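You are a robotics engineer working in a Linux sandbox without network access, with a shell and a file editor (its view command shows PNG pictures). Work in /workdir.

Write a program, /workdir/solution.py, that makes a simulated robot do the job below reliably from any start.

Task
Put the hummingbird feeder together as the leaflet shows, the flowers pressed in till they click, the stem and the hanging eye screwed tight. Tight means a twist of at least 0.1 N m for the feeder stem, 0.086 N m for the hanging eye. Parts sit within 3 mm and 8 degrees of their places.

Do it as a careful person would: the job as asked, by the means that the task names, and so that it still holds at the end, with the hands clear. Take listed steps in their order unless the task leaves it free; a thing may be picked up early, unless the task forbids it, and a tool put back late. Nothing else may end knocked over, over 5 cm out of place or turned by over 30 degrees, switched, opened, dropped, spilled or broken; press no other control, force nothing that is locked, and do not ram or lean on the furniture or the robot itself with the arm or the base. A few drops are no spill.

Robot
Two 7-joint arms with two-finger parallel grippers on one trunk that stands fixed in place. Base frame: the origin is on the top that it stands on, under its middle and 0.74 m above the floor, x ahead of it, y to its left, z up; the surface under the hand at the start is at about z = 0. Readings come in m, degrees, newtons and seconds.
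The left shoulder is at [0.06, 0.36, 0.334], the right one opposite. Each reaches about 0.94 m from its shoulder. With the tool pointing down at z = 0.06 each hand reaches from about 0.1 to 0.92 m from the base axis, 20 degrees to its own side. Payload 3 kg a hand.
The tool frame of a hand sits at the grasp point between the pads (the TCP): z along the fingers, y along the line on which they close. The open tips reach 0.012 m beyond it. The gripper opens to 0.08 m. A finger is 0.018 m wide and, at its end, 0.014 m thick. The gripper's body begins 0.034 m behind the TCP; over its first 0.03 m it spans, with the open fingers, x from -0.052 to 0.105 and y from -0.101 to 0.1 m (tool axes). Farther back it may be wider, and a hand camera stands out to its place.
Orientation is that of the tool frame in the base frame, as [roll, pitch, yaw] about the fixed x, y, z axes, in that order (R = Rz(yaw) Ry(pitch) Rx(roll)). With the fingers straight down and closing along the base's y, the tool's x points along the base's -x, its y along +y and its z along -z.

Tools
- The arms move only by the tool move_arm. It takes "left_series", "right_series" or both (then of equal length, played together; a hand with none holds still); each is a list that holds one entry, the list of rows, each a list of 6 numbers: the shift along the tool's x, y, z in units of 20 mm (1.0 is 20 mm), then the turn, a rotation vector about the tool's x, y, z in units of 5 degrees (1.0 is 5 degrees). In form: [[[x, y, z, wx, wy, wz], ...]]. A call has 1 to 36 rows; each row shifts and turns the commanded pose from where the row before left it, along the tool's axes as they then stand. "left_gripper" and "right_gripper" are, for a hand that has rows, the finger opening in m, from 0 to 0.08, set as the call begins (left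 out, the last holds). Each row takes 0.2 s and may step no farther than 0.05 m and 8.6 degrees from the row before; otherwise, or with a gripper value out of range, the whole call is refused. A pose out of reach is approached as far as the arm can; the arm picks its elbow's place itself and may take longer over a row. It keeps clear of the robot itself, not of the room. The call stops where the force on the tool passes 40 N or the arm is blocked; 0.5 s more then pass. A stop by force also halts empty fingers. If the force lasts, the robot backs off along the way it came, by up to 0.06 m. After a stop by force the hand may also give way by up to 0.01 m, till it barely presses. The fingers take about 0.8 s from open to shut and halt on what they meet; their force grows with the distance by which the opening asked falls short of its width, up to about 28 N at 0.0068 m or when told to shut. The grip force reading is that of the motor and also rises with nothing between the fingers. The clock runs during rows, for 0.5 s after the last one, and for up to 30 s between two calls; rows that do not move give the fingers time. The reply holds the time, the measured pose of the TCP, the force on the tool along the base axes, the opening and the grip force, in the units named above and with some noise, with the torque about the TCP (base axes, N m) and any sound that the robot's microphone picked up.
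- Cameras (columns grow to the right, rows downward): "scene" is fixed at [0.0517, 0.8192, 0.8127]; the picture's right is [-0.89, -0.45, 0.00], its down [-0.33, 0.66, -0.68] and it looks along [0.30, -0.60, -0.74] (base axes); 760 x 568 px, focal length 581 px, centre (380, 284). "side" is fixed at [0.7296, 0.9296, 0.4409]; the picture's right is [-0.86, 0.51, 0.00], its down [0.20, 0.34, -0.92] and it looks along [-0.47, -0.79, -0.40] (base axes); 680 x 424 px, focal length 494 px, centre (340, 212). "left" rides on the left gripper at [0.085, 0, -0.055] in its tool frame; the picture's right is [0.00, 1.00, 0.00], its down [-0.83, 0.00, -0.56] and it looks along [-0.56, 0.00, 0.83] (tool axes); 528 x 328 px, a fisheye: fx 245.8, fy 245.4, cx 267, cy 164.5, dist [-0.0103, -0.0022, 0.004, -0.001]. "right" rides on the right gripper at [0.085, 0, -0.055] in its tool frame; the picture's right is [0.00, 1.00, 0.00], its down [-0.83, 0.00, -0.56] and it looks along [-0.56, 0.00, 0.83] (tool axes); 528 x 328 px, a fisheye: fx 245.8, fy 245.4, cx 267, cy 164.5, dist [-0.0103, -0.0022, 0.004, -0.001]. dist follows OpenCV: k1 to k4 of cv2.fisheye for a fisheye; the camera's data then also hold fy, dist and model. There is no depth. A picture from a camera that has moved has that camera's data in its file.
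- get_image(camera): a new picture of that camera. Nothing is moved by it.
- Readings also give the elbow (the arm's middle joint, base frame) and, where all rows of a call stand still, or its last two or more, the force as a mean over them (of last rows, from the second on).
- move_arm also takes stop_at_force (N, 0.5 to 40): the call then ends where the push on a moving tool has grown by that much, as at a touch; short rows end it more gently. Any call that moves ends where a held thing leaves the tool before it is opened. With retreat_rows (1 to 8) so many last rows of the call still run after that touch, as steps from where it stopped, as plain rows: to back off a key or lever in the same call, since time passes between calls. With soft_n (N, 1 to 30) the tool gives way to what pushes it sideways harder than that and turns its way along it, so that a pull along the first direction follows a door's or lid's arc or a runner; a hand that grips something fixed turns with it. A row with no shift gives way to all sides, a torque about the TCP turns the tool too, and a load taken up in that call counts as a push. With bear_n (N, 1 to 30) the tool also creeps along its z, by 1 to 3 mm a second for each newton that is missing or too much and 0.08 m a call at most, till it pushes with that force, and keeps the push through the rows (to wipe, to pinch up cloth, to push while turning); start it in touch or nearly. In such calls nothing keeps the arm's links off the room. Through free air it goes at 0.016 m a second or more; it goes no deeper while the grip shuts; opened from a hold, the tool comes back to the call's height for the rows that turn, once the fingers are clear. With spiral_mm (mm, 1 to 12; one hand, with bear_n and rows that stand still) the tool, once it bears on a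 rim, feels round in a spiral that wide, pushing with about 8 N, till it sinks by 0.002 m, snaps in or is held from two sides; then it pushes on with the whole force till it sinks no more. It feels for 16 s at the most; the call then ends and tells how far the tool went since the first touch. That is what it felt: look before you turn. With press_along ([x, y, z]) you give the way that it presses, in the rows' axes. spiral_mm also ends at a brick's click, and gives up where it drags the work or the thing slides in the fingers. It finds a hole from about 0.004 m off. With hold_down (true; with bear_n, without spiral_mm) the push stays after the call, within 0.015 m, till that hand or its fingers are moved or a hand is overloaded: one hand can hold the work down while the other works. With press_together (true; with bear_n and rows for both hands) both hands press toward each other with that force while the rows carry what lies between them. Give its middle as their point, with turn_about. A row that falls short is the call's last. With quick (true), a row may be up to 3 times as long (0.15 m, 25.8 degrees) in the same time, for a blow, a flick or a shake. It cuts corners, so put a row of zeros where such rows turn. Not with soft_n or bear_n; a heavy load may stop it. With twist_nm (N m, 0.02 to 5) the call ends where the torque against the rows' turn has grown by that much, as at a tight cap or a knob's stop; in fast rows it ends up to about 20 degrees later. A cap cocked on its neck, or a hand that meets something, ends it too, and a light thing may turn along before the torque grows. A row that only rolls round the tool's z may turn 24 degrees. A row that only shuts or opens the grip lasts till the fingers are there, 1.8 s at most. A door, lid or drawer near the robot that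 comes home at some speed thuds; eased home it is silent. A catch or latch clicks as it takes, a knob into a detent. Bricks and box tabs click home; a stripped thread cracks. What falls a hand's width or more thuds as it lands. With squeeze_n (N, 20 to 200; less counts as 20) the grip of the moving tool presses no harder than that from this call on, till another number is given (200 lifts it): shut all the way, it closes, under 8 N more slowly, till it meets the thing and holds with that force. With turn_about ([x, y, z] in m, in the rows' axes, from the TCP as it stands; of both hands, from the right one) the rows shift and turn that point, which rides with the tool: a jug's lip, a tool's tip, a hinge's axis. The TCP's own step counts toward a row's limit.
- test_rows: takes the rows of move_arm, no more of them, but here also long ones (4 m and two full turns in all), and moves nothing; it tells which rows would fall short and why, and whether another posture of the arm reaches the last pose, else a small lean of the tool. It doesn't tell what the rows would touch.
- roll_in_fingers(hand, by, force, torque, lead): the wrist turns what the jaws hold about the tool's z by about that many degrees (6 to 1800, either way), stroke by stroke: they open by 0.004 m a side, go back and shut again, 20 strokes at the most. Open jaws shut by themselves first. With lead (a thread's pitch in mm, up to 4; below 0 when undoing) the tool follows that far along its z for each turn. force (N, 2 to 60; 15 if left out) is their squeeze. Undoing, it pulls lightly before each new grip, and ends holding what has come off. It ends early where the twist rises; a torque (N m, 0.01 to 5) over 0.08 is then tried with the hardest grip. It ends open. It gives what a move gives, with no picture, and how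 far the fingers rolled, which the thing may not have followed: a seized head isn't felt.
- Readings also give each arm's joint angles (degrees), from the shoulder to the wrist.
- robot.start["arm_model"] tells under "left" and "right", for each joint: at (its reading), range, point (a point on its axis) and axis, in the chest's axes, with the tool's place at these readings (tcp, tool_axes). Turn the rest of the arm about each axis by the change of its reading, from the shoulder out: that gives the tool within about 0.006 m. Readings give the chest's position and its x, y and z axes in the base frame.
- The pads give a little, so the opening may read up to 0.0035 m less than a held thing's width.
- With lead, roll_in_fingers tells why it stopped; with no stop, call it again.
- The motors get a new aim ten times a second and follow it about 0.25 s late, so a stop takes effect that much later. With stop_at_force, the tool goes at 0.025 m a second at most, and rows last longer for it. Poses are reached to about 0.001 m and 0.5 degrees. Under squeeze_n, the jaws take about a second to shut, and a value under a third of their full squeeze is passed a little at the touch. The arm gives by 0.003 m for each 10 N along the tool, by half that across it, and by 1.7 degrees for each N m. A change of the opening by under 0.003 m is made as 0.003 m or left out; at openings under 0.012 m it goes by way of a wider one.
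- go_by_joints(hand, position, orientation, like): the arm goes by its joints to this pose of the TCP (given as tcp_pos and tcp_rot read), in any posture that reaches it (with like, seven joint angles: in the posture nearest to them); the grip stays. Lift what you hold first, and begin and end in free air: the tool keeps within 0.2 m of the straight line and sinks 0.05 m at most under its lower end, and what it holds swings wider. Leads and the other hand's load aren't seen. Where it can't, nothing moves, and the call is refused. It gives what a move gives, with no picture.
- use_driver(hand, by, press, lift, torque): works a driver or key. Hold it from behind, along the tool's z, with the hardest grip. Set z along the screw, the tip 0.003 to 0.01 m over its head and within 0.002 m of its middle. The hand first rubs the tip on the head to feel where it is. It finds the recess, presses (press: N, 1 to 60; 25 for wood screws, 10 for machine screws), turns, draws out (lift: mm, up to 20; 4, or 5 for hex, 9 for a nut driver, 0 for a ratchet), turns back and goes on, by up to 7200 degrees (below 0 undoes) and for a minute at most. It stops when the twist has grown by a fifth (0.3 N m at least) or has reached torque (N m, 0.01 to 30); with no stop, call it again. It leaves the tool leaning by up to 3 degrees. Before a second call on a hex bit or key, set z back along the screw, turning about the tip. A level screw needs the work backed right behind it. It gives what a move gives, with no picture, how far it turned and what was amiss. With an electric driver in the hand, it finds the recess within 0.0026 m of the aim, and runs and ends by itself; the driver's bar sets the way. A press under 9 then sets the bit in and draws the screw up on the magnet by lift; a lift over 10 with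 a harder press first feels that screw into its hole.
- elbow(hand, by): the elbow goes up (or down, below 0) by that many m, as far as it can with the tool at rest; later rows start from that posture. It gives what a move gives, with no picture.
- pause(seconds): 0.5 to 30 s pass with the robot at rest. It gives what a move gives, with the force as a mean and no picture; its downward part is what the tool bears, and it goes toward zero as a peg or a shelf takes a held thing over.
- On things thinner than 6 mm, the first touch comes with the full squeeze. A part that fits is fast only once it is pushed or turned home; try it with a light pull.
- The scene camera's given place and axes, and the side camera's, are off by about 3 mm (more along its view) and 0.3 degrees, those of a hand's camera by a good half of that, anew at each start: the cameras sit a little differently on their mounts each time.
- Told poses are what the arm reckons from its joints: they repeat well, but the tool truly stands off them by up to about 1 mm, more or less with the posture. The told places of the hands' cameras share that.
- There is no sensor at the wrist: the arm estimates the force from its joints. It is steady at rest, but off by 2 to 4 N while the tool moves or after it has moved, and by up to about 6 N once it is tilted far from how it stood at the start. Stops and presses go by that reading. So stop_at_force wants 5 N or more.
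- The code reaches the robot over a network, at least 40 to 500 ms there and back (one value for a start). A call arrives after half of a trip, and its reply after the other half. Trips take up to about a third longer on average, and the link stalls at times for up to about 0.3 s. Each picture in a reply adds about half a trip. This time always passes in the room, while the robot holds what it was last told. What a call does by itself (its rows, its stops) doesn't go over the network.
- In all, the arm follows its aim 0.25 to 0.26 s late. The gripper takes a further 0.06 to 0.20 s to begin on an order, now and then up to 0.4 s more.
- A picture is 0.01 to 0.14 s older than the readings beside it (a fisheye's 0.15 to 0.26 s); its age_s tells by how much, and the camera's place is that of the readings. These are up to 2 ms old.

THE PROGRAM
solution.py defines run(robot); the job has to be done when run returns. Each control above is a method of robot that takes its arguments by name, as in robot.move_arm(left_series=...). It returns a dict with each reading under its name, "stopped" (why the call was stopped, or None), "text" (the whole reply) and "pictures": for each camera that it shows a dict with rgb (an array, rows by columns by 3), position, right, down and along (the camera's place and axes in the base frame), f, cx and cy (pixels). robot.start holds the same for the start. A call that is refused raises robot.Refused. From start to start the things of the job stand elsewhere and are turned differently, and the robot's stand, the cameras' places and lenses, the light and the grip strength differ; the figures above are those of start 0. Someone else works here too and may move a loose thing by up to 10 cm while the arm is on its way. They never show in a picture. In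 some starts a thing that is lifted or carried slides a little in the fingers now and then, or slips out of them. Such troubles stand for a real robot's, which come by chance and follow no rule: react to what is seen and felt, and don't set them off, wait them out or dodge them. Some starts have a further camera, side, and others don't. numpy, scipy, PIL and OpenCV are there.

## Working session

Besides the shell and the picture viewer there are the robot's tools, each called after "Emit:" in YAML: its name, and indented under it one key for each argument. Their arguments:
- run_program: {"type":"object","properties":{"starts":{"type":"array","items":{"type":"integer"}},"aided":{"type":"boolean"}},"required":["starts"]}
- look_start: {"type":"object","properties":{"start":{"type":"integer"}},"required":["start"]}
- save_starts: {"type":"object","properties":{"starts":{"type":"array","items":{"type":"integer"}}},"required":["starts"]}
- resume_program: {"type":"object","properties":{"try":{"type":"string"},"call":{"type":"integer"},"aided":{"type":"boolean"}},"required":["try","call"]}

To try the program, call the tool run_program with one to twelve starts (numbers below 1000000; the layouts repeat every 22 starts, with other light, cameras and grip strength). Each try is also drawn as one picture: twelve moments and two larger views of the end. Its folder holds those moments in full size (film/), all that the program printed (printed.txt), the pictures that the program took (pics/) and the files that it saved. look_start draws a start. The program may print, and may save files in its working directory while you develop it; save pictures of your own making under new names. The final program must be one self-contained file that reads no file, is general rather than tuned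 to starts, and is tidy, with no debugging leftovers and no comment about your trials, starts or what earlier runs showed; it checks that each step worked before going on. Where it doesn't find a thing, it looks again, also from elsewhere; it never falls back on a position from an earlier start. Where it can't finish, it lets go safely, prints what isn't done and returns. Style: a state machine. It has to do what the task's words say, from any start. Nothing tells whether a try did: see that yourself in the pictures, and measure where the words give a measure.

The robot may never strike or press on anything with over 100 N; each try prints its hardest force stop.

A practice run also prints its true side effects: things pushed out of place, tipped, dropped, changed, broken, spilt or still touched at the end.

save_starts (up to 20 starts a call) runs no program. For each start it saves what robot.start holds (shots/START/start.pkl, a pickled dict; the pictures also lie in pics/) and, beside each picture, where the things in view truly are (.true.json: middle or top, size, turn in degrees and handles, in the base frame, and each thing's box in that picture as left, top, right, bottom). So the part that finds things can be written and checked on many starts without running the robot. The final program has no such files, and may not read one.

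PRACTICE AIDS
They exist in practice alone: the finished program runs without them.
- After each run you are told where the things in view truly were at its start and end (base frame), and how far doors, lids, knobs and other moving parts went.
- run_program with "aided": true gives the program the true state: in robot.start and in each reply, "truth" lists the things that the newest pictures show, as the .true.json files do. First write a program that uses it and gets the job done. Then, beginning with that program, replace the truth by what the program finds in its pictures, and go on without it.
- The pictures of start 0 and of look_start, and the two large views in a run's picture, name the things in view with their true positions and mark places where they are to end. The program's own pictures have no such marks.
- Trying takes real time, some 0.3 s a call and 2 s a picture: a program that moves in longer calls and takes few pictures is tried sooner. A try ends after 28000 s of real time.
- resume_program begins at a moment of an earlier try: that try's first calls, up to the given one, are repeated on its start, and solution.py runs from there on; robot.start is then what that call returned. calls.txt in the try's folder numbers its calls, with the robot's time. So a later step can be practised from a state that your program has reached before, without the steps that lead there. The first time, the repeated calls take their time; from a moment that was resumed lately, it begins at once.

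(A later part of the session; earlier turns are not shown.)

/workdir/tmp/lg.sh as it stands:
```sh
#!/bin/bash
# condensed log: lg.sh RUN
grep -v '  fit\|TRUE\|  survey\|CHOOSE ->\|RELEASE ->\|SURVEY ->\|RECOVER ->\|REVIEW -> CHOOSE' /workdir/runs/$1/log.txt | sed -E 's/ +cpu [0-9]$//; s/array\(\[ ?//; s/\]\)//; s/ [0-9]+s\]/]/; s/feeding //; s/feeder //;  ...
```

Emit:
run_program:
  starts: [309,310,311,313,314,315,318,321,322,324,325,326]

```text
start 309: the program ran to its end; ended at 1495 s after 973 calls; force stops 0; side effects: none; picture: runs/036_start309/film.png
truly, at the start (base frame, m): feeder basin middle [0.219, 0.169, 0.032], turned 160.0 degrees; feeder cover middle [0.262, 0.422, 0.011], turned -103.0 degrees; perch middle [0.136, -0.143, 0.009], turned 68.0 degrees; perch middle [0.415, 0.073, 0.009], turned -25.0 degrees; perch middle [0.529, -0.064, 0.009], turned -34.0 degrees; perch middle [0.474, -0.225, 0.009], turned -43.0 degrees; rain guard middle [0.46, 0.408, 0.024], turned -94.0 degrees; bead middle [0.63, 0.6, 0.009], turned -91.0 degrees; ant moat middle [0.261, 0.612, 0.015], turned 23.0 degrees; feeding flower middle [0.477, 0.18, 0.012], turned 70.0 degrees; feeding flower middle [0.332, 0.002, 0.012], turned 172.0 degrees; feeding flower middle [0.167, -0.036, 0.012], turned -15.0 degrees; feeding flower middle [0.188, -0.291, 0.012], turned -136.0 degrees; feeder stem middle [0.408, -0.118, 0.081], turned -90.0 degrees; hanging eye middle [0.452, 0.529, 0.012], turned -127.0 degrees; leaflet middle [0.667, 0.103, 0.133], turned -93.0 degrees
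truly, at the end (base frame, m): feeder basin middle [0.255, 0.15, 0.032], turned 160.0 degrees; feeder cover middle [0.255, 0.15, 0.045], turned -20.0 degrees; perch middle [0.29, 0.247, 0.028], turned 70.0 degrees; perch middle [0.157, 0.185, 0.028], turned 160.0 degrees; perch middle [0.22, 0.052, 0.028], turned -110.0 degrees; perch middle [0.353, 0.115, 0.028], turned -20.0 degrees; rain guard middle [0.255, 0.15, 0.126], turned -145.0 degrees; bead middle [0.255, 0.15, 0.159], turned -84.0 degrees; ant moat middle [0.255, 0.15, 0.183], turned -78.0 degrees; feeding flower middle [0.273, 0.2, 0.044], turned 78.0 degrees; feeding flower middle [0.237, 0.1, 0.044], turned 161.0 degrees; feeding flower middle [0.305, 0.132, 0.044], turned -31.0 degrees; feeding flower middle [0.205, 0.168, 0.044], turned -170.0 degrees; feeder stem middle [0.255, 0.15, 0.131], turned 63.0 degrees; hanging eye middle [0.255, 0.15, 0.218], turned -145.0 degrees
seated 14 t 1495 cpu 102 [] 0

start 310: the program ran to its end; ended at 1333 s after 957 calls; force stops 0; side effects: none; picture: runs/036_start310/film.png
truly, at the start (base frame, m): feeder basin middle [0.347, 0.003, 0.032], turned -99.0 degrees; feeder cover middle [0.131, 0.155, 0.011], turned -86.0 degrees; perch middle [0.338, -0.213, 0.026], turned -90.0 degrees; perch middle [0.335, -0.499, 0.009], turned -25.0 degrees; perch middle [0.506, -0.23, 0.009], turned 101.0 degrees; perch middle [0.511, -0.135, 0.009], turned -99.0 degrees; rain guard middle [0.363, 0.229, 0.024], turned -61.0 degrees; bead middle [0.343, 0.372, 0.009], turned -159.0 degrees; ant moat middle [0.363, 0.49, 0.015], turned -167.0 degrees; feeding flower middle [0.192, -0.121, 0.012], turned 140.0 degrees; feeding flower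 middle [0.477, -0.321, 0.012], turned 42.0 degrees; feeding flower middle [0.235, -0.476, 0.012], turned 117.0 degrees; feeding flower middle [0.171, -0.212, 0.012], turned -86.0 degrees; feeder stem middle [0.408, -0.268, 0.081], turned -90.0 degrees; hanging eye middle [0.478, 0.404, 0.012], turned 70.0 degrees; drying block middle [0.335, -0.305, 0.013], turned -90.0 degrees
truly, at the end (base frame, m): feeder basin middle [0.358, 0.005, 0.032], turned -99.0 degrees; feeder cover middle [0.357, 0.005, 0.045], turned -99.0 degrees; perch middle [0.342, -0.098, 0.028], turned -99.0 degrees; perch middle [0.46, -0.011, 0.028], turned -9.0 degrees; perch middle [0.373, 0.107, 0.028], turned 81.0 degrees; perch middle [0.255, 0.021, 0.028], turned 171.0 degrees; rain guard middle [0.358, 0.005, 0.126], turned -100.0 degrees; bead middle [0.358, 0.005, 0.159], turned 129.0 degrees; ant moat middle [0.358, 0.005, 0.183], turned -109.0 degrees; feeding flower middle [0.41, -0.004, 0.044], turned 140.0 degrees; feeding flower middle [0.349, -0.048, 0.044], turned 73.0 degrees; feeding flower middle [0.366, 0.057, 0.044], turned -31.0 degrees; feeding flower middle [0.305, 0.013, 0.044], turned -139.0 degrees; feeder stem middle [0.358, 0.005, 0.131], turned -29.0 degrees; hanging eye middle [0.358, 0.005, 0.218], turned -176.0 degrees
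seated 14 t 1333 cpu 103 ['603 align: the feeder cannot be made out'] 1

start 311: the program ran to its end; ended at 1737 s after 1099 calls; force stops 0; side effects: none; picture: runs/036_start311/film.png
truly, at the start (base frame, m): feeder basin middle [0.329, 0.118, 0.032], turned 5.0 degrees; feeder cover middle [0.312, 0.381, 0.011], turned -158.0 degrees; perch middle [0.498, 0.114, 0.009], turned 7.0 degrees; perch middle [0.316, -0.401, 0.009], turned -80.0 degrees; perch middle [0.118, -0.16, 0.009], turned -86.0 degrees; perch middle [0.402, -0.345, 0.014], turned 152.0 degrees; rain guard middle [0.557, 0.44, 0.024], turned -86.0 degrees; bead middle [0.303, 0.633, 0.009], turned -153.0 degrees; ant moat middle [0.409, 0.634, 0.015], turned 91.0 degrees; feeding flower middle [0.466, -0.039, 0.014], turned 21.0 degrees; feeding flower middle [0.342, -0.325, 0.012], turned -81.0 degrees; feeding flower middle [0.472, -0.109, 0.012], turned 159.0 degrees; feeding flower middle [0.232, -0.256, 0.012], turned -46.0 degrees; feeder stem middle [0.425, -0.115, 0.081], turned -91.0 degrees; hanging eye middle [0.505, 0.563, 0.012], turned -30.0 degrees; leaflet middle [0.674, 0.11, 0.133], turned -90.0 degrees
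truly, at the end (base frame, m): feeder basin middle [0.333, 0.116, 0.032], turned -13.0 degrees; feeder cover middle [0.332, 0.116, 0.045], turned 166.0 degrees; perch middle [0.31, 0.015, 0.028], turned -103.0 degrees; perch middle [0.355, 0.217, 0.028], turned 77.0 degrees; perch middle [0.231, 0.138, 0.028], turned 167.0 degrees; perch middle [0.434, 0.094, 0.028], turned -13.0 degrees; rain guard middle [0.332, 0.116, 0.126], turned 162.0 degrees; bead middle [0.332, 0.116, 0.159], turned 83.0 degrees; ant moat middle [0.333, 0.116, 0.183], turned 2.0 degrees; feeding flower middle [0.384, 0.103, 0.044], turned 88.0 degrees; feeding flower middle [0.281, 0.129, 0.044], turned 136.0 degrees; feeding flower middle [0.319, 0.065, 0.044], turned 169.0 degrees; feeding flower middle [0.345, 0.167, 0.044], turned -92.0 degrees; feeder stem middle [0.333, 0.116, 0.131], turned 14.0 degrees; hanging eye middle [0.333, 0.116, 0.218], turned 176.0 degrees
seated 14 t 1737 cpu 123 ['395 fetch: the fingers missed the feeding flower'] 1

start 313: the program ran to its end; ended at 1449 s after 1049 calls; force stops 0; side effects: none; picture: runs/036_start313/film.png
truly, at the start (base frame, m): feeder basin middle [0.354, 0.107, 0.032], turned -174.0 degrees; feeder cover middle [0.292, 0.314, 0.011], turned 91.0 degrees; perch middle [0.338, -0.113, 0.026], turned -90.0 degrees; perch middle [0.501, -0.105, 0.009], turned -59.0 degrees; perch middle [0.417, -0.056, 0.021], turned -42.0 degrees; perch middle [0.24, -0.367, 0.009], turned -29.0 degrees; rain guard middle [0.486, 0.324, 0.024], turned -95.0 degrees; bead middle [0.513, 0.18, 0.009], turned -173.0 degrees; ant moat middle [0.533, 0.511, 0.015], turned 17.0 degrees; feeding flower middle [0.199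, -0.212, 0.012], turned 119.0 degrees; feeding flower middle [0.316, -0.385, 0.012], turned 34.0 degrees; feeding flower middle [0.484, -0.203, 0.012], turned -74.0 degrees; feeding flower middle [0.217, -0.045, 0.012], turned 38.0 degrees; feeder stem middle [0.408, -0.168, 0.081], turned -90.0 degrees; hanging eye middle [0.218, 0.427, 0.012], turned -153.0 degrees; leaflet middle [0.66, 0.017, 0.133], turned -87.0 degrees
truly, at the end (base frame, m): feeder basin middle [0.356, 0.117, 0.032], turned -178.0 degrees; feeder cover middle [0.356, 0.118, 0.045], turned 92.0 degrees; perch middle [0.359, 0.014, 0.028], turned -88.0 degrees; perch middle [0.252, 0.114, 0.028], turned -178.0 degrees; perch middle [0.459, 0.121, 0.028], turned 2.0 degrees; perch middle [0.353, 0.221, 0.028], turned 92.0 degrees; rain guard middle [0.355, 0.117, 0.126], turned -174.0 degrees; bead middle [0.356, 0.117, 0.159], turned -175.0 degrees; ant moat middle [0.356, 0.117, 0.183], turned -56.0 degrees; feeding flower middle [0.303, 0.116, 0.044], turned -169.0 degrees; feeding flower middle [0.354, 0.171, 0.044], turned 142.0 degrees; feeding flower middle [0.409, 0.119, 0.044], turned -107.0 degrees; feeding flower middle [0.358, 0.065, 0.044], turned 64.0 degrees; feeder stem middle [0.356, 0.117, 0.131], turned 55.0 degrees; hanging eye middle [0.356, 0.117, 0.218], turned -168.0 degrees
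seated 14 t 1449 cpu 120 ['764 align: the ant moat has left the fingers'] 1

start 314: the program ran to its end; ended at 1264 s after 951 calls; force stops 0; side effects: none; picture: runs/036_start314/film.png
truly, at the start (base frame, m): feeder basin middle [0.292, 0.135, 0.032], turned 106.0 degrees; feeder cover middle [0.475, 0.651, 0.011], turned 29.0 degrees; perch middle [0.491, 0.127, 0.009], turned 127.0 degrees; perch middle [0.528, -0.177, 0.009], turned -3.0 degrees; perch middle [0.097, -0.208, 0.009], turned 57.0 degrees; perch middle [0.369, -0.29, 0.025], turned 78.0 degrees; rain guard middle [0.385, 0.403, 0.024], turned -69.0 degrees; bead middle [0.689, 0.419, 0.009], turned 174.0 degrees; ant moat middle [0.21, 0.561, 0.015], turned 123.0 degrees; feeding flower middle [0.177, -0.191, 0.012], turned 57.0 degrees; feeding flower middle [0.212, -0.077, 0.012], turned 99.0 degrees; feeding flower middle [0.166, -0.074, 0.012], turned 86.0 degrees; feeding flower middle [0.217, -0.117, 0.012], turned -42.0 degrees; feeder stem middle [0.408, -0.118, 0.081], turned -90.0 degrees; hanging eye middle [0.493, 0.273, 0.012], turned 70.0 degrees; leaflet middle [0.657, 0.072, 0.133], turned -87.0 degrees
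truly, at the end (base frame, m): feeder basin middle [0.284, 0.14, 0.032], turned 106.0 degrees; feeder cover middle [0.283, 0.14, 0.045], turned -74.0 degrees; perch middle [0.384, 0.168, 0.028], turned 16.0 degrees; perch middle [0.313, 0.04, 0.028], turned -74.0 degrees; perch middle [0.184, 0.112, 0.028], turned -164.0 degrees; perch middle [0.256, 0.24, 0.028], turned 106.0 degrees; rain guard middle [0.284, 0.14, 0.126], turned -124.0 degrees; ant moat middle [0.284, 0.14, 0.183], turned 37.0 degrees; feeding flower middle [0.269, 0.191, 0.044], turned 52.0 degrees; feeding flower middle [0.334, 0.154, 0.044], turned -94.0 degrees; feeding flower middle [0.298, 0.089, 0.044], turned 97.0 degrees; feeding flower middle [0.232, 0.125, 0.044], turned -74.0 degrees; feeder stem middle [0.284, 0.14, 0.131], turned 31.0 degrees; hanging eye middle [0.284, 0.14, 0.218], turned -163.0 degrees
seated 14 t 1264 cpu 113 ['640 inspect: the bead cannot be made out'] 1

start 315: the program ran to its end; ended at 657 s after 494 calls; force stops 0; side effects: none; picture: runs/036_start315/film.png
truly, at the start (base frame, m): feeder basin middle [0.325, 0.15, 0.032], turned -90.0 degrees; feeder cover middle [0.293, 0.368, 0.011], turned 81.0 degrees; perch middle [0.153, 0.049, 0.009], turned 74.0 degrees; perch middle [0.489, 0.123, 0.009], turned -132.0 degrees; perch middle [0.205, -0.298, 0.009], turned 11.0 degrees; perch middle [0.153, -0.094, 0.009], turned 162.0 degrees; rain guard middle [0.479, 0.4, 0.024], turned -97.0 degrees; bead middle [0.548, 0.528, 0.009], turned 137.0 degrees; ant moat middle [0.232, 0.591, 0.015], turned 17.0 degrees; feeding flower middle [0.174, 0.117, 0.012], turned -95.0 degrees; feeding flower middle [0.302, -0.143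, 0.03], turned -87.0 degrees; feeding flower middle [0.436, -0.014, 0.012], turned -8.0 degrees; feeding flower middle [0.192, -0.201, 0.012], turned 3.0 degrees; feeder stem middle [0.445, -0.136, 0.081], turned -87.0 degrees; hanging eye middle [0.365, 0.53, 0.012], turned 175.0 degrees; leaflet middle [0.674, 0.11, 0.133], turned -90.0 degrees
truly, at the end (base frame, m): feeder basin middle [0.325, 0.15, 0.032], turned -90.0 degrees; feeder cover middle [0.293, 0.368, 0.011], turned 81.0 degrees; perch middle [0.429, 0.15, 0.028], turned 0.0 degrees; perch middle [0.326, 0.047, 0.028], turned -90.0 degrees; perch middle [0.205, -0.298, 0.009], turned 11.0 degrees; perch middle [0.153, -0.094, 0.009], turned 162.0 degrees; rain guard middle [0.479, 0.4, 0.024], turned -97.0 degrees; bead middle [0.548, 0.528, 0.009], turned 137.0 degrees; ant moat middle [0.232, 0.591, 0.015], turned 17.0 degrees; feeding flower middle [0.174, 0.117, 0.012], turned -95.0 degrees; feeding flower middle [0.302, -0.143, 0.03], turned -87.0 degrees; feeding flower middle [0.436, -0.014, 0.012], turned -8.0 degrees; feeding flower middle [0.192, -0.201, 0.012], turned 3.0 degrees; feeder stem middle [0.445, -0.136, 0.081], turned -87.0 degrees; hanging eye middle [0.365, 0.53, 0.012], turned 175.0 degrees
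Not done: 2 x perch
Not done: 1 x feeder cover
Not done: 4 x feeding flower
Not done: 1 x feeder stem
Not done: 1 x rain guard
Not done: 1 x bead
Not done: 1 x ant moat
Not done: 1 x hanging eye
The last setback: None
seated 2 t 657 cpu 93 [] 0

start 318: the program ran to its end; ended at 1928 s after 980 calls; force stops 0; side effects: none; picture: runs/036_start318/film.png
truly, at the start (base frame, m): feeder basin middle [0.256, -0.116, 0.032], turned 174.0 degrees; feeder cover middle [0.164, 0.112, 0.011], turned 93.0 degrees; perch middle [0.251, -0.555, 0.009], turned -168.0 degrees; perch middle [0.529, -0.189, 0.009], turned -46.0 degrees; perch middle [0.204, -0.637, 0.009], turned -169.0 degrees; perch middle [0.194, -0.465, 0.009], turned -138.0 degrees; rain guard middle [0.542, 0.146, 0.024], turned 90.0 degrees; bead middle [0.408, 0.236, 0.009], turned -109.0 degrees; ant moat middle [0.247, 0.384, 0.015], turned -131.0 degrees; feeding flower middle [0.52, -0.109, 0.012], turned 62.0 degrees; feeding flower middle [0.431, -0.101, 0.012], turned 51.0 degrees; feeding flower middle [0.194, -0.368, 0.012], turned 60.0 degrees; feeding flower middle [0.264, -0.266, 0.012], turned 76.0 degrees; feeder stem middle [0.446, -0.37, 0.081], turned -96.0 degrees; hanging eye middle [0.47, 0.002, 0.012], turned -123.0 degrees; drying block middle [0.369, -0.399, 0.013], turned -96.0 degrees
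truly, at the end (base frame, m): feeder basin middle [0.257, -0.117, 0.032], turned 174.0 degrees; feeder cover middle [0.164, 0.112, 0.011], turned 93.0 degrees; perch middle [0.155, -0.105, 0.028], turned 174.0 degrees; perch middle [0.36, -0.129, 0.028], turned -6.0 degrees; perch middle [0.269, -0.014, 0.028], turned 84.0 degrees; perch middle [0.174, -0.386, 0.009], turned 18.0 degrees; rain guard middle [0.542, 0.146, 0.024], turned 90.0 degrees; bead middle [0.408, 0.236, 0.009], turned -109.0 degrees; ant moat middle [0.247, 0.384, 0.015], turned -131.0 degrees; feeding flower middle [0.52, -0.109, 0.012], turned 62.0 degrees; feeding flower middle [0.431, -0.101, 0.012], turned 51.0 degrees; feeding flower middle [0.194, -0.368, 0.012], turned 60.0 degrees; feeding flower middle [0.264, -0.266, 0.012], turned 76.0 degrees; feeder stem middle [0.446, -0.37, 0.081], turned -96.0 degrees; hanging eye middle [0.47, 0.002, 0.012], turned -123.0 degrees; drying block middle [0.369, -0.399, 0.013], turned -96.0 degrees
Not done: 1 x perch
Not done: 1 x feeder cover
Not done: 4 x feeding flower
Not done: 1 x feeder stem
Not done: 1 x rain guard
Not done: 1 x bead
Not done: 1 x ant moat
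Not done: 1 x hanging eye
The last setback: the perch cannot be made out
seated 3 t 1928 cpu 237 ['100 fetch: the perch has left the fingers', '137 inspect: the perch cannot be made out', '278 inspect: the perch cannot be made out', '318 inspect: the perch cannot be made out', '354 inspect: the perch cannot be made out'] 23

start 321: the program ran to its end; ended at 1894 s after 1111 calls; force stops 1, the hardest at 40 N; side effects: none; picture: runs/036_start321/film.png
truly, at the start (base frame, m): feeder basin middle [0.212, 0.053, 0.032], turned 75.0 degrees; feeder cover middle [0.284, 0.28, 0.011], turned 177.0 degrees; perch middle [0.449, 0.026, 0.009], turned 168.0 degrees; perch middle [0.491, -0.282, 0.014], turned 133.0 degrees; perch middle [0.315, -0.452, 0.014], turned 157.0 degrees; perch middle [0.523, -0.191, 0.009], turned -54.0 degrees; rain guard middle [0.452, 0.242, 0.024], turned 91.0 degrees; ant moat middle [0.63, 0.365, 0.015], turned 176.0 degrees; feeding flower middle [0.397, -0.077, 0.012], turned -15.0 degrees; feeding flower middle [0.196, -0.316, 0.012], turned 113.0 degrees; feeding flower middle [0.398, -0.022, 0.012], turned 155.0 degrees; feeding flower middle [0.473, -0.436, 0.012], turned -81.0 degrees; feeder stem middle [0.431, -0.241, 0.081], turned -86.0 degrees; hanging eye middle [0.566, 0.267, 0.012], turned -88.0 degrees; leaflet middle [0.677, 0.012, 0.133], turned -88.0 degrees; drying block middle [0.361, -0.283, 0.013], turned -86.0 degrees
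truly, at the end (base frame, m): feeder basin middle [0.22, 0.073, 0.032], turned 75.0 degrees; feeder cover middle [0.22, 0.073, 0.045], turned -13.0 degrees; perch middle [0.193, -0.027, 0.028], turned -105.0 degrees; perch middle [0.12, 0.1, 0.028], turned 165.0 degrees; perch middle [0.247, 0.173, 0.028], turned 75.0 degrees; perch middle [0.32, 0.046, 0.028], turned -15.0 degrees; rain guard middle [0.22, 0.073, 0.126], turned 90.0 degrees; ant moat middle [0.219, 0.073, 0.183], turned 140.0 degrees; feeding flower middle [0.271, 0.061, 0.044], turned -45.0 degrees; feeding flower middle [0.168, 0.085, 0.044], turned 96.0 degrees; feeding flower middle [0.207, 0.022, 0.044], turned 146.0 degrees; feeding flower middle [0.232, 0.125, 0.044], turned 45.0 degrees; feeder stem middle [0.22, 0.073, 0.131], turned 6.0 degrees; hanging eye middle [0.22, 0.073, 0.218], turned 172.0 degrees
seated 14 t 1894 cpu 150 [] 0

start 322: the program ran to its end; ended at 1469 s after 1043 calls; force stops 0; side effects: none; picture: runs/036_start322/film.png
truly, at the start (base frame, m): feeder basin middle [0.449, -0.106, 0.032], turned -2.0 degrees; feeder cover middle [0.169, 0.123, 0.011], turned -14.0 degrees; perch middle [0.185, -0.057, 0.009], turned -11.0 degrees; perch middle [0.112, -0.176, 0.009], turned 100.0 degrees; perch middle [0.293, -0.296, 0.009], turned 20.0 degrees; perch middle [0.393, -0.601, 0.014], turned 138.0 degrees; rain guard middle [0.54, 0.192, 0.024], turned 11.0 degrees; bead middle [0.406, 0.063, 0.009], turned 27.0 degrees; ant moat middle [0.376, 0.15, 0.015], turned -111.0 degrees; feeding flower middle [0.282, -0.176, 0.012], turned 141.0 degrees; feeding flower middle [0.234, -0.573, 0.012], turned 156.0 degrees; feeding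 flower middle [0.581, -0.535, 0.012], turned -130.0 degrees; feeding flower middle [0.383, -0.254, 0.012], turned -37.0 degrees; feeder stem middle [0.531, -0.376, 0.081], turned -90.0 degrees; hanging eye middle [0.191, 0.32, 0.012], turned 0.0 degrees; leaflet middle [0.677, -0.126, 0.133], turned -91.0 degrees
truly, at the end (base frame, m): feeder basin middle [0.448, -0.128, 0.032], turned -2.0 degrees; feeder cover middle [0.448, -0.129, 0.045], turned -92.0 degrees; perch middle [0.552, -0.131, 0.028], turned -2.0 degrees; perch middle [0.451, -0.025, 0.028], turned 88.0 degrees; perch middle [0.445, -0.232, 0.028], turned -92.0 degrees; perch middle [0.345, -0.126, 0.028], turned 178.0 degrees; rain guard middle [0.449, -0.129, 0.126], turned -45.0 degrees; bead middle [0.448, -0.129, 0.159], turned -40.0 degrees; ant moat middle [0.448, -0.129, 0.183], turned 76.0 degrees; feeding flower middle [0.45, -0.076, 0.044], turned 159.0 degrees; feeding flower middle [0.447, -0.182, 0.044], turned -143.0 degrees; feeding flower middle [0.501, -0.131, 0.044], turned 170.0 degrees; feeding flower middle [0.396, -0.127, 0.044], turned -14.0 degrees; feeder stem middle [0.448, -0.128, 0.131], turned -23.0 degrees; hanging eye middle [0.448, -0.128, 0.218], turned -178.0 degrees; drying block middle [0.458, -0.414, 0.013], turned -90.0 degrees
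seated 14 t 1469 cpu 124 ['55 align: the perch and its place cannot be made out'] 1

start 324: the program ran to its end; ended at 1587 s after 1078 calls; force stops 0; side effects: none; picture: runs/036_start324/film.png
truly, at the start (base frame, m): feeder basin middle [0.29, 0.186, 0.032], turned 179.0 degrees; feeder cover middle [0.216, 0.419, 0.011], turned 76.0 degrees; perch middle [0.556, -0.169, 0.009], turned -34.0 degrees; perch middle [0.073, -0.203, 0.009], turned 88.0 degrees; perch middle [0.435, -0.215, 0.025], turned 118.0 degrees; perch middle [0.173, -0.182, 0.009], turned -62.0 degrees; rain guard middle [0.565, 0.416, 0.024], turned -85.0 degrees; bead middle [0.41, 0.573, 0.009], turned 55.0 degrees; ant moat middle [0.219, 0.585, 0.015], turned -153.0 degrees; feeding flower middle [0.456, -0.019, 0.012], turned 28.0 degrees; feeding flower middle [0.487, 0.102, 0.012], turned 117.0 degrees; feeding flower middle [0.407, 0.096, 0.012], turned -64.0 degrees; feeding flower middle [0.201, -0.078, 0.012], turned 58.0 degrees; feeder stem middle [0.408, -0.068, 0.081], turned -90.0 degrees; hanging eye middle [0.364, 0.491, 0.012], turned 28.0 degrees; leaflet middle [0.661, 0.101, 0.133], turned -86.0 degrees
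truly, at the end (base frame, m): feeder basin middle [0.29, 0.199, 0.032], turned 179.0 degrees; feeder cover middle [0.291, 0.199, 0.045], turned 89.0 degrees; perch middle [0.292, 0.303, 0.028], turned 89.0 degrees; perch middle [0.288, 0.095, 0.028], turned -91.0 degrees; perch middle [0.394, 0.197, 0.028], turned -1.0 degrees; perch middle [0.187, 0.201, 0.028], turned 179.0 degrees; rain guard middle [0.29, 0.198, 0.126], turned -179.0 degrees; bead middle [0.29, 0.198, 0.159], turned -27.0 degrees; ant moat middle [0.291, 0.198, 0.183], turned 114.0 degrees; feeding flower middle [0.238, 0.2, 0.044], turned -93.0 degrees; feeding flower middle [0.344, 0.198, 0.044], turned 89.0 degrees; feeding flower middle [0.289, 0.146, 0.044], turned 98.0 degrees; feeding flower middle [0.292, 0.252, 0.044], turned 78.0 degrees; feeder stem middle [0.29, 0.199, 0.131], turned 154.0 degrees; hanging eye middle [0.29, 0.199, 0.218], turned -162.0 degrees; short herb box middle [0.407, -0.887, 0.086], turned -90.0 degrees
seated 14 t 1586 cpu 119 ['252 align: the feeder cover and its place cannot be made out', '267 align: the feeder cover and its place cannot be made out', '289 align: the feeder cover and its place cannot be made out'] 3

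start 325: the program ran to its end; ended at 1308 s after 940 calls; force stops 0; side effects: none; picture: runs/036_start325/film.png
truly, at the start (base frame, m): feeder basin middle [0.342, 0.072, 0.032], turned -91.0 degrees; feeder cover middle [0.365, 0.3, 0.011], turned -173.0 degrees; perch middle [0.492, -0.195, 0.009], turned -88.0 degrees; perch middle [0.35, -0.438, 0.009], turned -73.0 degrees; perch middle [0.477, -0.025, 0.009], turned 160.0 degrees; perch middle [0.338, -0.317, 0.026], turned -90.0 degrees; rain guard middle [0.596, 0.38, 0.024], turned 82.0 degrees; bead middle [0.258, 0.594, 0.009], turned 122.0 degrees; ant moat middle [0.354, 0.439, 0.015], turned 15.0 degrees; feeding flower middle [0.452, -0.244, 0.012], turned 93.0 degrees; feeding flower middle [0.232, -0.372, 0.012], turned -136.0 degrees; feeding flower middle [0.2, -0.049, 0.012], turned -62.0 degrees; feeding flower middle [0.214, -0.128, 0.012], turned -39.0 degrees; feeder stem middle [0.408, -0.168, 0.081], turned -90.0 degrees; hanging eye middle [0.282, 0.497, 0.012], turned -121.0 degrees; leaflet middle [0.654, 0.032, 0.133], turned -94.0 degrees
truly, at the end (base frame, m): feeder basin middle [0.347, 0.076, 0.032], turned -91.0 degrees; feeder cover middle [0.347, 0.076, 0.045], turned 179.0 degrees; perch middle [0.346, -0.028, 0.028], turned -91.0 degrees; perch middle [0.349, 0.18, 0.028], turned 89.0 degrees; perch middle [0.244, 0.078, 0.028], turned 179.0 degrees; perch middle [0.451, 0.074, 0.028], turned 0.0 degrees; rain guard middle [0.348, 0.076, 0.126], turned -50.0 degrees; bead middle [0.347, 0.076, 0.159], turned 18.0 degrees; ant moat middle [0.347, 0.076, 0.183], turned -33.0 degrees; feeding flower middle [0.348, 0.129, 0.044], turned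 141.0 degrees; feeding flower middle [0.294, 0.077, 0.044], turned -170.0 degrees; feeding flower middle [0.4, 0.075, 0.044], turned -48.0 degrees; feeding flower middle [0.346, 0.023, 0.044], turned 79.0 degrees; feeder stem middle [0.347, 0.076, 0.131], turned 11.0 degrees; hanging eye middle [0.347, 0.076, 0.218], turned -159.0 degrees
seated 14 t 1308 cpu 104 [] 0

start 326: the program ran to its end; ended at 1316 s after 958 calls; force stops 0; side effects: none; picture: runs/036_start326/film.png
truly, at the start (base frame, m): feeder basin middle [0.335, -0.224, 0.032], turned -92.0 degrees; feeder cover middle [0.217, 0.064, 0.011], turned 43.0 degrees; perch middle [0.499, -0.376, 0.009], turned 167.0 degrees; perch middle [0.534, -0.151, 0.009], turned 32.0 degrees; perch middle [0.112, -0.63, 0.009], turned 27.0 degrees; perch middle [0.325, -0.727, 0.009], turned -61.0 degrees; rain guard middle [0.43, 0.043, 0.024], turned -105.0 degrees; bead middle [0.516, 0.217, 0.009], turned 24.0 degrees; ant moat middle [0.294, 0.236, 0.015], turned 20.0 degrees; feeding flower middle [0.19, -0.255, 0.012], turned 106.0 degrees; feeding flower middle [0.214, -0.463, 0.012], turned -77.0 degrees; feeding flower middle [0.504, -0.469, 0.012], turned -154.0 degrees; feeding flower middle [0.458, -0.578, 0.012], turned -11.0 degrees; feeder stem middle [0.416, -0.473, 0.081], turned -92.0 degrees; hanging eye middle [0.433, -0.082, 0.012], turned -163.0 degrees; drying block middle [0.342, -0.508, 0.013], turned -92.0 degrees
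truly, at the end (base frame, m): feeder basin middle [0.327, -0.233, 0.032], turned -92.0 degrees; feeder cover middle [0.327, -0.232, 0.045], turned -3.0 degrees; perch middle [0.223, -0.229, 0.028], turned 178.0 degrees; perch middle [0.43, -0.236, 0.028], turned -2.0 degrees; perch middle [0.33, -0.129, 0.028], turned 88.0 degrees; perch middle [0.323, -0.336, 0.028], turned -92.0 degrees; rain guard middle [0.327, -0.233, 0.126], turned -161.0 degrees; bead middle [0.327, -0.232, 0.159], turned 53.0 degrees; ant moat middle [0.327, -0.232, 0.183], turned -34.0 degrees; feeding flower middle [0.38, -0.235, 0.044], turned 127.0 degrees; feeding flower middle [0.329, -0.18, 0.044], turned -3.0 degrees; feeding flower middle [0.325, -0.285, 0.044], turned -82.0 degrees; feeding flower middle [0.274, -0.23, 0.044], turned 7.0 degrees; feeder stem middle [0.327, -0.233, 0.131], turned -7.0 degrees; hanging eye middle [0.327, -0.233, 0.218], turned 161.0 degrees; drying block middle [0.342, -0.508, 0.013], turned -92.0 degrees
seated 14 t 1316 cpu 94 ['75 align: the perch and its place cannot be made out'] 1
```

```bash
cd /workdir
tmp/lg.sh 036_start315 120 | cut -c1-2200; echo; tmp/lg.sh 036_start318 120 | cut -c1-2500
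```

```text
[31] I(perch, 0.49, 0.12, 0.01, tilt 36) [40] Fright [54] A [55] In [61] ok
[70] I(perch, 0.15, 0.05, 0.01, tilt 35) [79] Fright [91] A [92] In [98] ok
[108] I(perch, 0.15, -0.09, 0.01, tilt 36) [112] FETCH -> INSPECT left [118] I(perch, 0.15, -0.09, 0.01, tilt 35) [122] FETCH -> INSPECT left [128] I(perch, 0.15, -0.09, 0.01, tilt 35) [132] FETCH -> INSPECT left [138] I(perch, 0.15, -0.09, 0.01, tilt 35) [142] FETCH -> INSPECT left [148] I(perch, 0.15, -0.1 , 0.01, tilt 35) [152] FETCH -> INSPECT left [158] I(perch, 0.15, -0.09, 0.01, tilt 35) [162] FETCH -> INSPECT left [168] I(perch, 0.15, -0.09, 0.01, tilt 35) [172] FETCH -> INSPECT left [178] I(perch, 0.15, -0.09, 0.01, tilt 35) [182] FETCH -> INSPECT left [188] I(perch, 0.15, -0.09, 0.01, tilt 35) [192] FETCH -> INSPECT left [198] I(perch, 0.15, -0.09, 0.01, tilt 35) [202] FETCH -> INSPECT left [208] I(perch, 0.15, -0.09, 0.01, tilt 35) [212] FETCH -> INSPECT left [218] I(perch, 0.15, -0.09, 0.01, tilt 35) [222] FETCH -> INSPECT left [228] I(perch, 0.15, -0.1 , 0.01, tilt 35) [232] FETCH -> INSPECT left [238] I(perch, 0.15, -0.09, 0.01, tilt 35) [242] FETCH -> INSPECT left [248] I(perch, 0.15, -0.1 , 0.01, tilt 35) [252] FETCH -> INSPECT left [258] I(perch, 0.15, -0.09, 0.01, tilt 35) [262] FETCH -> INSPECT left [268] I(perch, 0.15, -0.09, 0.01, tilt 35) [272] FETCH -> INSPECT left [278] I(perch, 0.15, -0.1 , 0.01, tilt 35) [282] FETCH -> INSPECT left [288] I(perch, 0.15, -0.09, 0.01, tilt 35) [292] FETCH -> INSPECT left [298] I(perch, 0.15, -0.09, 0.01, tilt 35) [302] FETCH -> INSPECT left [308] I(perch, 0.15, -0.09, 0.01, tilt 35) [312] FETCH -> INSPECT left [318] I(perch, 0.15, -0.09, 0.01, tilt 35) [322] FETCH -> INSPECT left [328] I(perch, 0.15, -0.09, 0.01, tilt 35) [332] FETCH -> INSPECT left [338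] I(perch, 0.15, -0.09, 0.01, tilt 35) [342] FETCH -> INSPECT left [348] I(perch, 0.15, -0.09, 0.01, tilt 35) [352] FETCH -> INSPECT left [358] I(perch, 0.15, -0.09, 0.01, tilt 35) [362] FETCH -> INSPECT left [368] I(perch, 0.15, -0.09, 0.01, tilt 35) [372] FETCH -> INSPECT left [378] I(perch, 0.15, -0.09, 0.01, tilt 35) [382] FETCH -> INSPECT left [388] I(perch, 0.15, -0.09, 0.01, tilt 35) [392] FETCH -> INSPECT left [398] I(perch, 0.15, -0.09, 0.01, tilt 35) [402] FETCH -> INSPECT left [408] I(perch, 0.15, -0.09, 0.01, tilt 35) [412] FETCH -> INSPECT left

[30] I(perch, 0.53, -0.19, 0.01, tilt 35) [39] FETCH -> PUT_DOWN right [45] PUT_DOWN -> INSPECT [51] I(perch, 0.35, 0.09, 0.01, tilt 35) [62] Fleft [74] A [75] In [81] ok
[91] I(perch, 0.19, -0.46, 0.01, tilt 36) [100] FETCH SETBACK the perch has left the fingers  [137] INSPECT SETBACK the perch cannot be made out  [170] I(perch, 0.25, -0.56, 0.01, tilt 35) [180] FETCH -> PUT_DOWN right [188] PUT_DOWN -> INSPECT [194] I(perch, 0.35, 0.09, 0.01, tilt 35) [205] Fleft [218] A [219] In [225] ok
[235] I(perch, 0.2 , -0.64, 0.01, tilt 35) [245] Fright [259] A [260] In [266] ok
[278] INSPECT SETBACK the perch cannot be made out  [318] INSPECT SETBACK the perch cannot be made out  [354] INSPECT SETBACK the perch cannot be made out  [391] INSPECT SETBACK the perch cannot be made out  [427] INSPECT SETBACK the perch cannot be made out  [465] INSPECT SETBACK the perch cannot be made out  [501] INSPECT SETBACK the perch cannot be made out  [537] INSPECT SETBACK the perch cannot be made out  [574] INSPECT SETBACK the perch cannot be made out  [611] INSPECT SETBACK the perch cannot be made out  [650] INSPECT SETBACK the perch cannot be made out  [683] INSPECT SETBACK the perch cannot be made out  [715] INSPECT SETBACK the left arm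 has no way for its next move  [722] INSPECT SETBACK the perch cannot be made out  [761] INSPECT SETBACK the perch cannot be made out  [795] INSPECT SETBACK the perch cannot be made out  [833] INSPECT SETBACK the perch cannot be made out  [870] INSPECT SETBACK the perch cannot be made out  [904] INSPECT SETBACK the perch cannot be made out  [942] INSPECT SETBACK the perch cannot be made out  [978] INSPECT SETBACK the perch cannot be made out  [980] FINISH -> DONE 
```

View /workdir/runs/036_start315/film.png

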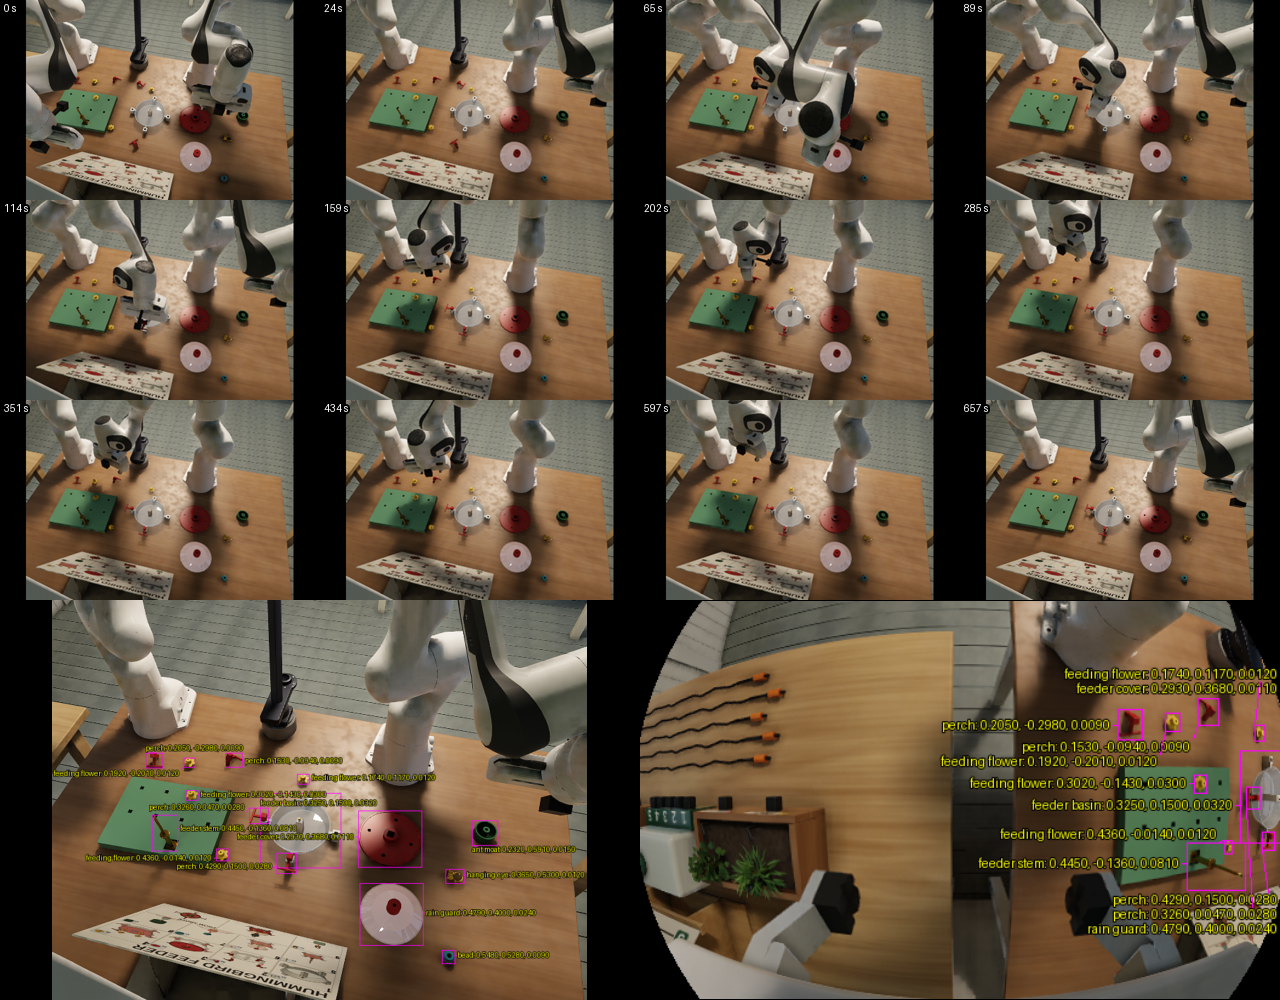

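```bash
cd /workdir; export OMP_NUM_THREADS=1 OPENBLAS_NUM_THREADS=1; cat src/d_vision.py
```

```text
# --------------------------------------------------------------------------------------------
# Pictures, colour cues and the fit of a shape to its contours
# --------------------------------------------------------------------------------------------

def ramp(value, low, high):
    return np.clip((value - low) / (high - low), 0, 1)


def sample(image, uv):
    flat = uv.reshape(-1, uv.shape[-2], 2).astype(np.float32)
    out = cv2.remap(image, flat, None, cv2.INTER_LINEAR, borderMode=cv2.BORDER_REPLICATE)
    return out.reshape(uv.shape[:-1] + image.shape[2:])


class View:
    """A picture, the pose of its camera (x right, y down, z ahead) and what blocks its sight."""

    def __init__(self, picture, camera, blockers=(), balls=np.zeros((0, 4))):
        self.rgb = np.asarray(picture["rgb"], np.float32)
        self.size = np.array(self.rgb.shape[1::-1])
        self.camera = camera
        self.focal = np.array([picture["f"], picture.get("fy", picture["f"])])
        self.centre = np.array([picture["cx"], picture["cy"]])
        self.dist = np.asarray(picture["dist"])
        self.blockers, self.balls = list(blockers), balls
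        self.cues = {}

    @property
    def eye(self):
        return self.camera[:3, 3]

    def bent(self, theta):
        t2, k = np.minimum(theta, 1.6) ** 2, self.dist
        return theta * (1 + t2 * (k[0] + t2 * (k[1] + t2 * (k[2] + t2 * k[3]))))

    def project(self, points):
        p = (points - self.eye) @ self.camera[:3, :3]
        r = np.maximum(np.hypot(p[..., 0], p[..., 1]), 1e-9)
        return self.centre + self.focal * p[..., :2] * (
            self.bent(np.arctan2(r, p[..., 2])) / r)[..., None]

    def rays(self, uv):
        p = (np.asarray(uv, float) - self.centre) / self.focal
        r = np.maximum(np.linalg.norm(p, axis=-1, keepdims=True), 1e-9)
        table = np.linspace(0, 1.5, 600)
        theta = np.interp(r, self.bent(table), table)
        return np.concatenate([p / r * np.sin(theta), np.cos(theta)], -1) @ self.camera[:3, :3].T

    def on_level(self, uv, z):
        rays = self.rays(uv)
        return self.eye + rays * ((z - self.eye[2]) / np.minimum(rays[..., 2:], -1e-3))

    def inside(self, uv, border=3):
        ok = np.all((uv > border) & (uv < self.size - 1 - border), axis=-1)
        return ok & (np.linalg.norm((uv - self.centre) / self.focal, axis=-1) < 1.04)

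    def unblocked(self, points, blockers=()):
        """Which of the points the robot and these (shape, pose) pairs leave in sight."""
        blockers = self.blockers + list(blockers)
        bounds = [(*apply(T, shape.middle), shape.radius) for shape, T in blockers]
        balls = np.concatenate([np.reshape(bounds, (-1, 4)), self.balls])
        rays, centres = points - self.eye, balls[:, :3] - self.eye
        lengths, dots = np.sum(rays ** 2, axis=1), centres @ rays.T
        t = np.clip(dots / lengths, 0, 1)
        met = (np.sum(centres ** 2, axis=1) - balls[:, 3] ** 2)[:, None] < t * (2 * dots - t * lengths)
        free = ~met[len(blockers):].any(axis=0)
        for (shape, T), near in zip(blockers, met):
            near = near & free
            if near.any():
                free[near] = shape.entry(apply(inv(T), self.eye), rays[near] @ T[:3, :3]) > 1
        return free

    def seen(self, points, blockers=()):
        seen = self.inside(self.project(points))
        seen[seen] = self.unblocked(points[seen], blockers)
        return seen

    def open_to_table(self, blockers=()):
        """A picture that is 1 where the sight down to the table is free, else 0."""
        grid = np.stack(np.meshgrid(*(np.arange(1, n, 3.0) for n in self.size)), axis=-1)
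        free = self.seen(self.on_level(grid.reshape(-1, 2), MM), blockers).reshape(grid.shape[:2])
        free = cv2.erode(free.astype(np.float32), np.ones((3, 3)))
        return cv2.resize(free, tuple(self.size), interpolation=cv2.INTER_NEAREST)

    def shifted(self, by):
        view = copy.copy(self)
        view.camera = moved(self.camera, by)
        return view

    def cue(self, name):
        """How much each pixel looks like this colour, from 0 to 1."""
        if not self.cues:
            self.cues.update(colour_cues(self.rgb))
        return self.cues[name]


def colour_cues(rgb):
    """The colour cast is taken from the wooden top, whose shades lie along warm = amber.
    Colours fade in glare, so less of them counts there."""
    r, g, b = np.moveaxis(np.log(cv2.GaussianBlur(rgb, (0, 0), 0.7) + 10), 2, 0)
    warm, amber = r - g, g - b
    wood = (warm > 0.15) & (warm < 0.6) & (amber > 0.1) & (amber < 0.6) & (g > 3.9)
    cast = np.median((warm - amber)[wood]) if wood.mean() > 0.05 else 0.0
    lean = warm - amber - cast
    level = np.percentile(warm[wood] + amber[wood], 70) / 2 if wood.mean() > 0.05 else 0.32
    white = max(np.percentile(g, 99.9), 5.47)
    glare = ramp(g, white - 0.25, white - 0.02)
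    yellow = (-lean - cast * glare) / (1 - 0.72 * glare)
    not_green = ramp(warm + 0.07 * glare, -0.07, 0.07)
    cues = {
        "red": ramp(lean / (1 - 0.4 * ramp(r, white - 0.18, white)), 0.2, 0.6) * ramp(warm, 0.2, 0.4),
        "yellow": ramp(yellow, 0.2, 0.5) * not_green,
        "brass": np.maximum(ramp(yellow, 0.15, 0.4), ramp(amber - level, 0.12, 0.32)) * not_green,
        "green": ramp(np.clip(level + cast / 2, 0.2, 0.36) - warm, 0.32, 0.55),
        "pale": ramp(level - (np.abs(warm) + np.abs(amber)) / 2, 0.2 * level, 0.6 * level)
        * ramp(g, 3.8, 4.3),
        "wood": ramp(-np.abs(lean), -0.25, -0.15) * ramp(warm + amber, 0.7 * level, 1.2 * level),
        "dark": -1.4 * np.maximum(np.maximum(r, g), b)}
    return {name: image.astype(np.float32) for name, image in cues.items()}


def measure_edges(view, cue, points, outward, reach):
    """Looks across each contour point for the step where the cue ends. Gives the step's offset
    (pixels, outward), its weight (0 where there is none) and the pixels to a metre."""
    uv = view.project(points)
    normal = view.project(points + 1e-4 * outward) - uv
    scale = np.linalg.norm(normal, axis=1)
    normal /= scale[:, None]
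    steps = np.arange(-reach - 2.5, reach + 2.6, 0.5)
    profile = sample(view.cue(cue), uv[:, None] + steps[:, None] * normal[:, None])
    kernel = np.array([1, 1, 1, 1, 0.6, 0, -0.6, -1, -1, -1, -1]) / 4.6
    drop = ndimage.correlate1d(profile, kernel, axis=1)[:, 5:-5]
    steps = steps[5:-5]
    best = np.argmax(np.minimum(drop, 0.9) * np.exp(-0.35 * (steps / reach) ** 2) + 0.05 * drop, 1)
    weight = ramp(drop[np.arange(len(best)), best], 0.15, 0.45)
    offset = steps[best]
    if reach <= 3:
        fine = np.arange(-2.5, 2.6, 0.25)
        for _ in range(2):
            colour = sample(view.rgb, uv[:, None] + (offset[:, None] + fine)[..., None]
                            * normal[:, None])
            change = np.linalg.norm(colour - colour[:, -3:].mean(axis=1, keepdims=True), axis=2)
            change = np.maximum.accumulate(change[:, ::-1], axis=1)
            contrast = np.maximum(change[:, -2], 1e-3)
            share = np.minimum(change / contrast[:, None], 1)
            offset = offset + np.clip(share.sum(axis=1) * 0.25 - 2.625, -1, 1)
        weight = weight * ramp(contrast, 8, 30)
    return offset, weight, scale / 1e-4


class Fit:
    """A shape, a guess at its pose, and how well the pictures bear it out. The pose is expected
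    within sigma of the first guess: mm along, then degrees about, the given axes."""

    def __init__(self, shape, T, sigma=(20, 20, 20, 40, 40, 40), axes=np.eye(3), pivot=None):
        self.shape, self.T, self.guess = shape, T, T
        self.pivot = shape.middle if pivot is None else pivot
        self.stiffness = np.kron(np.eye(2), axes.T) / np.concatenate(
            [np.multiply(sigma[:3], MM), np.radians(sigma[3:])])[:, None]
        self.support, self.supports, self.counts = 0.0, [], []
        self.score, self.purities = -np.inf, []

    def merit(self):
        return self.support * np.sum(self.counts)

    def drift(self):
        return np.concatenate([apply(self.T, self.pivot) - apply(self.guess, self.pivot),
                               rotvec(self.T[:3, :3] @ self.guess[:3, :3].T)])

    def advance(self, step):
        pivot = apply(self.T, self.pivot)
        self.T = pose(pivot) @ nudge(step) @ pose(-pivot) @ self.T


def contour_rows(shape, T, view, blockers, reach):
    """Every visible contour point as a row: the point, its outward direction, the offset, weight
    and scale of its edge, and whether it belongs to a hole."""
    rows = [np.zeros((0, 10))]
    for cue, points, outward in shape.contours(apply(inv(T), view.eye)):
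        points, outward = apply(T, points), outward @ T[:3, :3].T
        seen = view.seen(points, blockers)
        if seen.any():
            points, outward = points[seen], outward[seen]
            rows.append(np.column_stack([points, outward,
                                         *measure_edges(view, cue, points, outward, reach),
                                         np.full(len(points), cue == "dark")]))
    return np.concatenate(rows)


def refine(fits, views, blockers=(), reaches=(7, 7, 5, 3, 3, 2, 2), slack=0.5):
    """Moves the poses till their contours lie on the edges in the pictures. The poses hold for
    the first view; the other cameras may be about slack mm off where they are thought to be.
    Blur may widen all outlines, and all holes, by a part of a pixel; that is estimated too."""
    first_view = 8 * len(fits)
    offsets = np.zeros((len(views), 3))
    stiffness = block_diag(*(block_diag(fit.stiffness, np.eye(2) / 0.3) for fit in fits),
                           np.eye(3) / 1e-6, np.eye(3 * len(views) - 3) / (slack * MM))
    prior = stiffness.T @ stiffness
    for reach in reaches:
        blocks = []
        for f, fit in enumerate(fits):
            others = list(blockers) + [(other.shape, other.T) for other in fits if other is not fit]
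            for v, view in enumerate(views):
                rows = contour_rows(fit.shape, fit.T, view.shifted(offsets[v]), others, reach)
                push, hole = rows[:, 3:6] * rows[:, 8:9], rows[:, 9:]
                J = np.zeros((len(rows), len(prior)))
                J[:, 8 * f:8 * f + 8] = np.hstack(
                    [push, np.cross(rows[:, :3] - apply(fit.T, fit.pivot), push), hole, 1 - hole])
                J[:, first_view + 3 * v:first_view + 3 * v + 3] = -push
                blocks.append(np.hstack([J, rows[:, 6:8], np.tile((f, v), (len(rows), 1))]))
        rows = np.concatenate(blocks)
        J, (offset, weight, of_fit, of_view) = rows[:, :-4], rows[:, -4:].T
        away = np.concatenate([*(np.append(fit.drift(), (0, 0)) for fit in fits), offsets.ravel()])
        step = np.zeros(len(prior))
        for _ in range(4):
            w = weight / (1 + ((offset - J @ step) / (0.25 * reach)) ** 2) / (0.4 * reach) ** 2
            step = np.linalg.solve(J.T @ (J * w[:, None]) + prior, J.T @ (w * offset) - prior @ away)
        offsets += step[first_view:].reshape(-1, 3)
        good = (weight > 0.3) & (np.abs(offset - J @ step) < 1.0)
        for f, fit in enumerate(fits):
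            fit.advance(step[8 * f:8 * f + 6])
            own = [(of_fit == f) & (of_view == v) for v in range(len(views))]
            fit.counts = np.array([good[rows].sum() for rows in own])
            fit.supports = fit.counts / (np.sum(own, axis=1) + 3)
            fit.support = fit.counts.sum() / (np.sum(own) + 3)
    return fits[0]


# --------------------------------------------------------------------------------------------
# The fingers in their own camera: they tell where that camera sits on its mount
# --------------------------------------------------------------------------------------------

CAMERA_SLANT = 34.25
CAMERA_MOUNT = shift(0.085, 0, -0.055) @ turn(1, -CAMERA_SLANT) @ turn(2, 90)
PAD_NEAR, PAD_FAR, PAD_BACK, PAD_TIP, PAD_THICK = 10.95, -8.05, -5.72, 7.88, 8.0


class Pads:
    """The edges of the dark finger pads that stand out in the hand's own picture."""

    middle = np.zeros(3)

    def __init__(self, opening):
        inner = opening / MM / 2
        outer = inner + PAD_THICK
        front = loop_edges([(PAD_NEAR, outer, PAD_BACK), (PAD_NEAR, outer, PAD_TIP),
                            (PAD_NEAR, inner + 1, PAD_TIP)], (1, 0, 0), closed=False)
        back = loop_edges([(PAD_FAR, inner + 1, PAD_BACK), (PAD_FAR, outer, PAD_BACK),
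                           (PAD_NEAR, outer, PAD_BACK)], (0, 0, -1), closed=False)
        edges = np.concatenate([front, back])
        self.edges = np.concatenate([edges, edges * (1, -1, 1)])

    def contours(self, eye):
        p, t, side, _ = np.moveaxis(self.edges, 1, 0)
        out = unit(np.cross(t, p - eye))
        return [("dark", p, out * np.sign(np.sum(out * side, axis=1))[:, None])]


def calibrate_camera(picture, opening):
    """The camera's pose in the tool frame, from a picture of the fingers."""
    view, pads = View(picture, CAMERA_MOUNT), Pads(opening)
    fits = [Fit(pads, np.eye(4), (2, 2, 2, 0.15, 0.15, 0.15)) for _ in range(9)]
    for fit, (up, across) in zip(fits, product((-3, 0, 3), repeat=2)):
        fit.T = pose(apply(CAMERA_MOUNT, np.array([across, up, 0]) * MM) - CAMERA_MOUNT[:3, 3])
        refine([fit], [view])
    return inv(max(fits, key=lambda fit: fit.support).T) @ CAMERA_MOUNT
```

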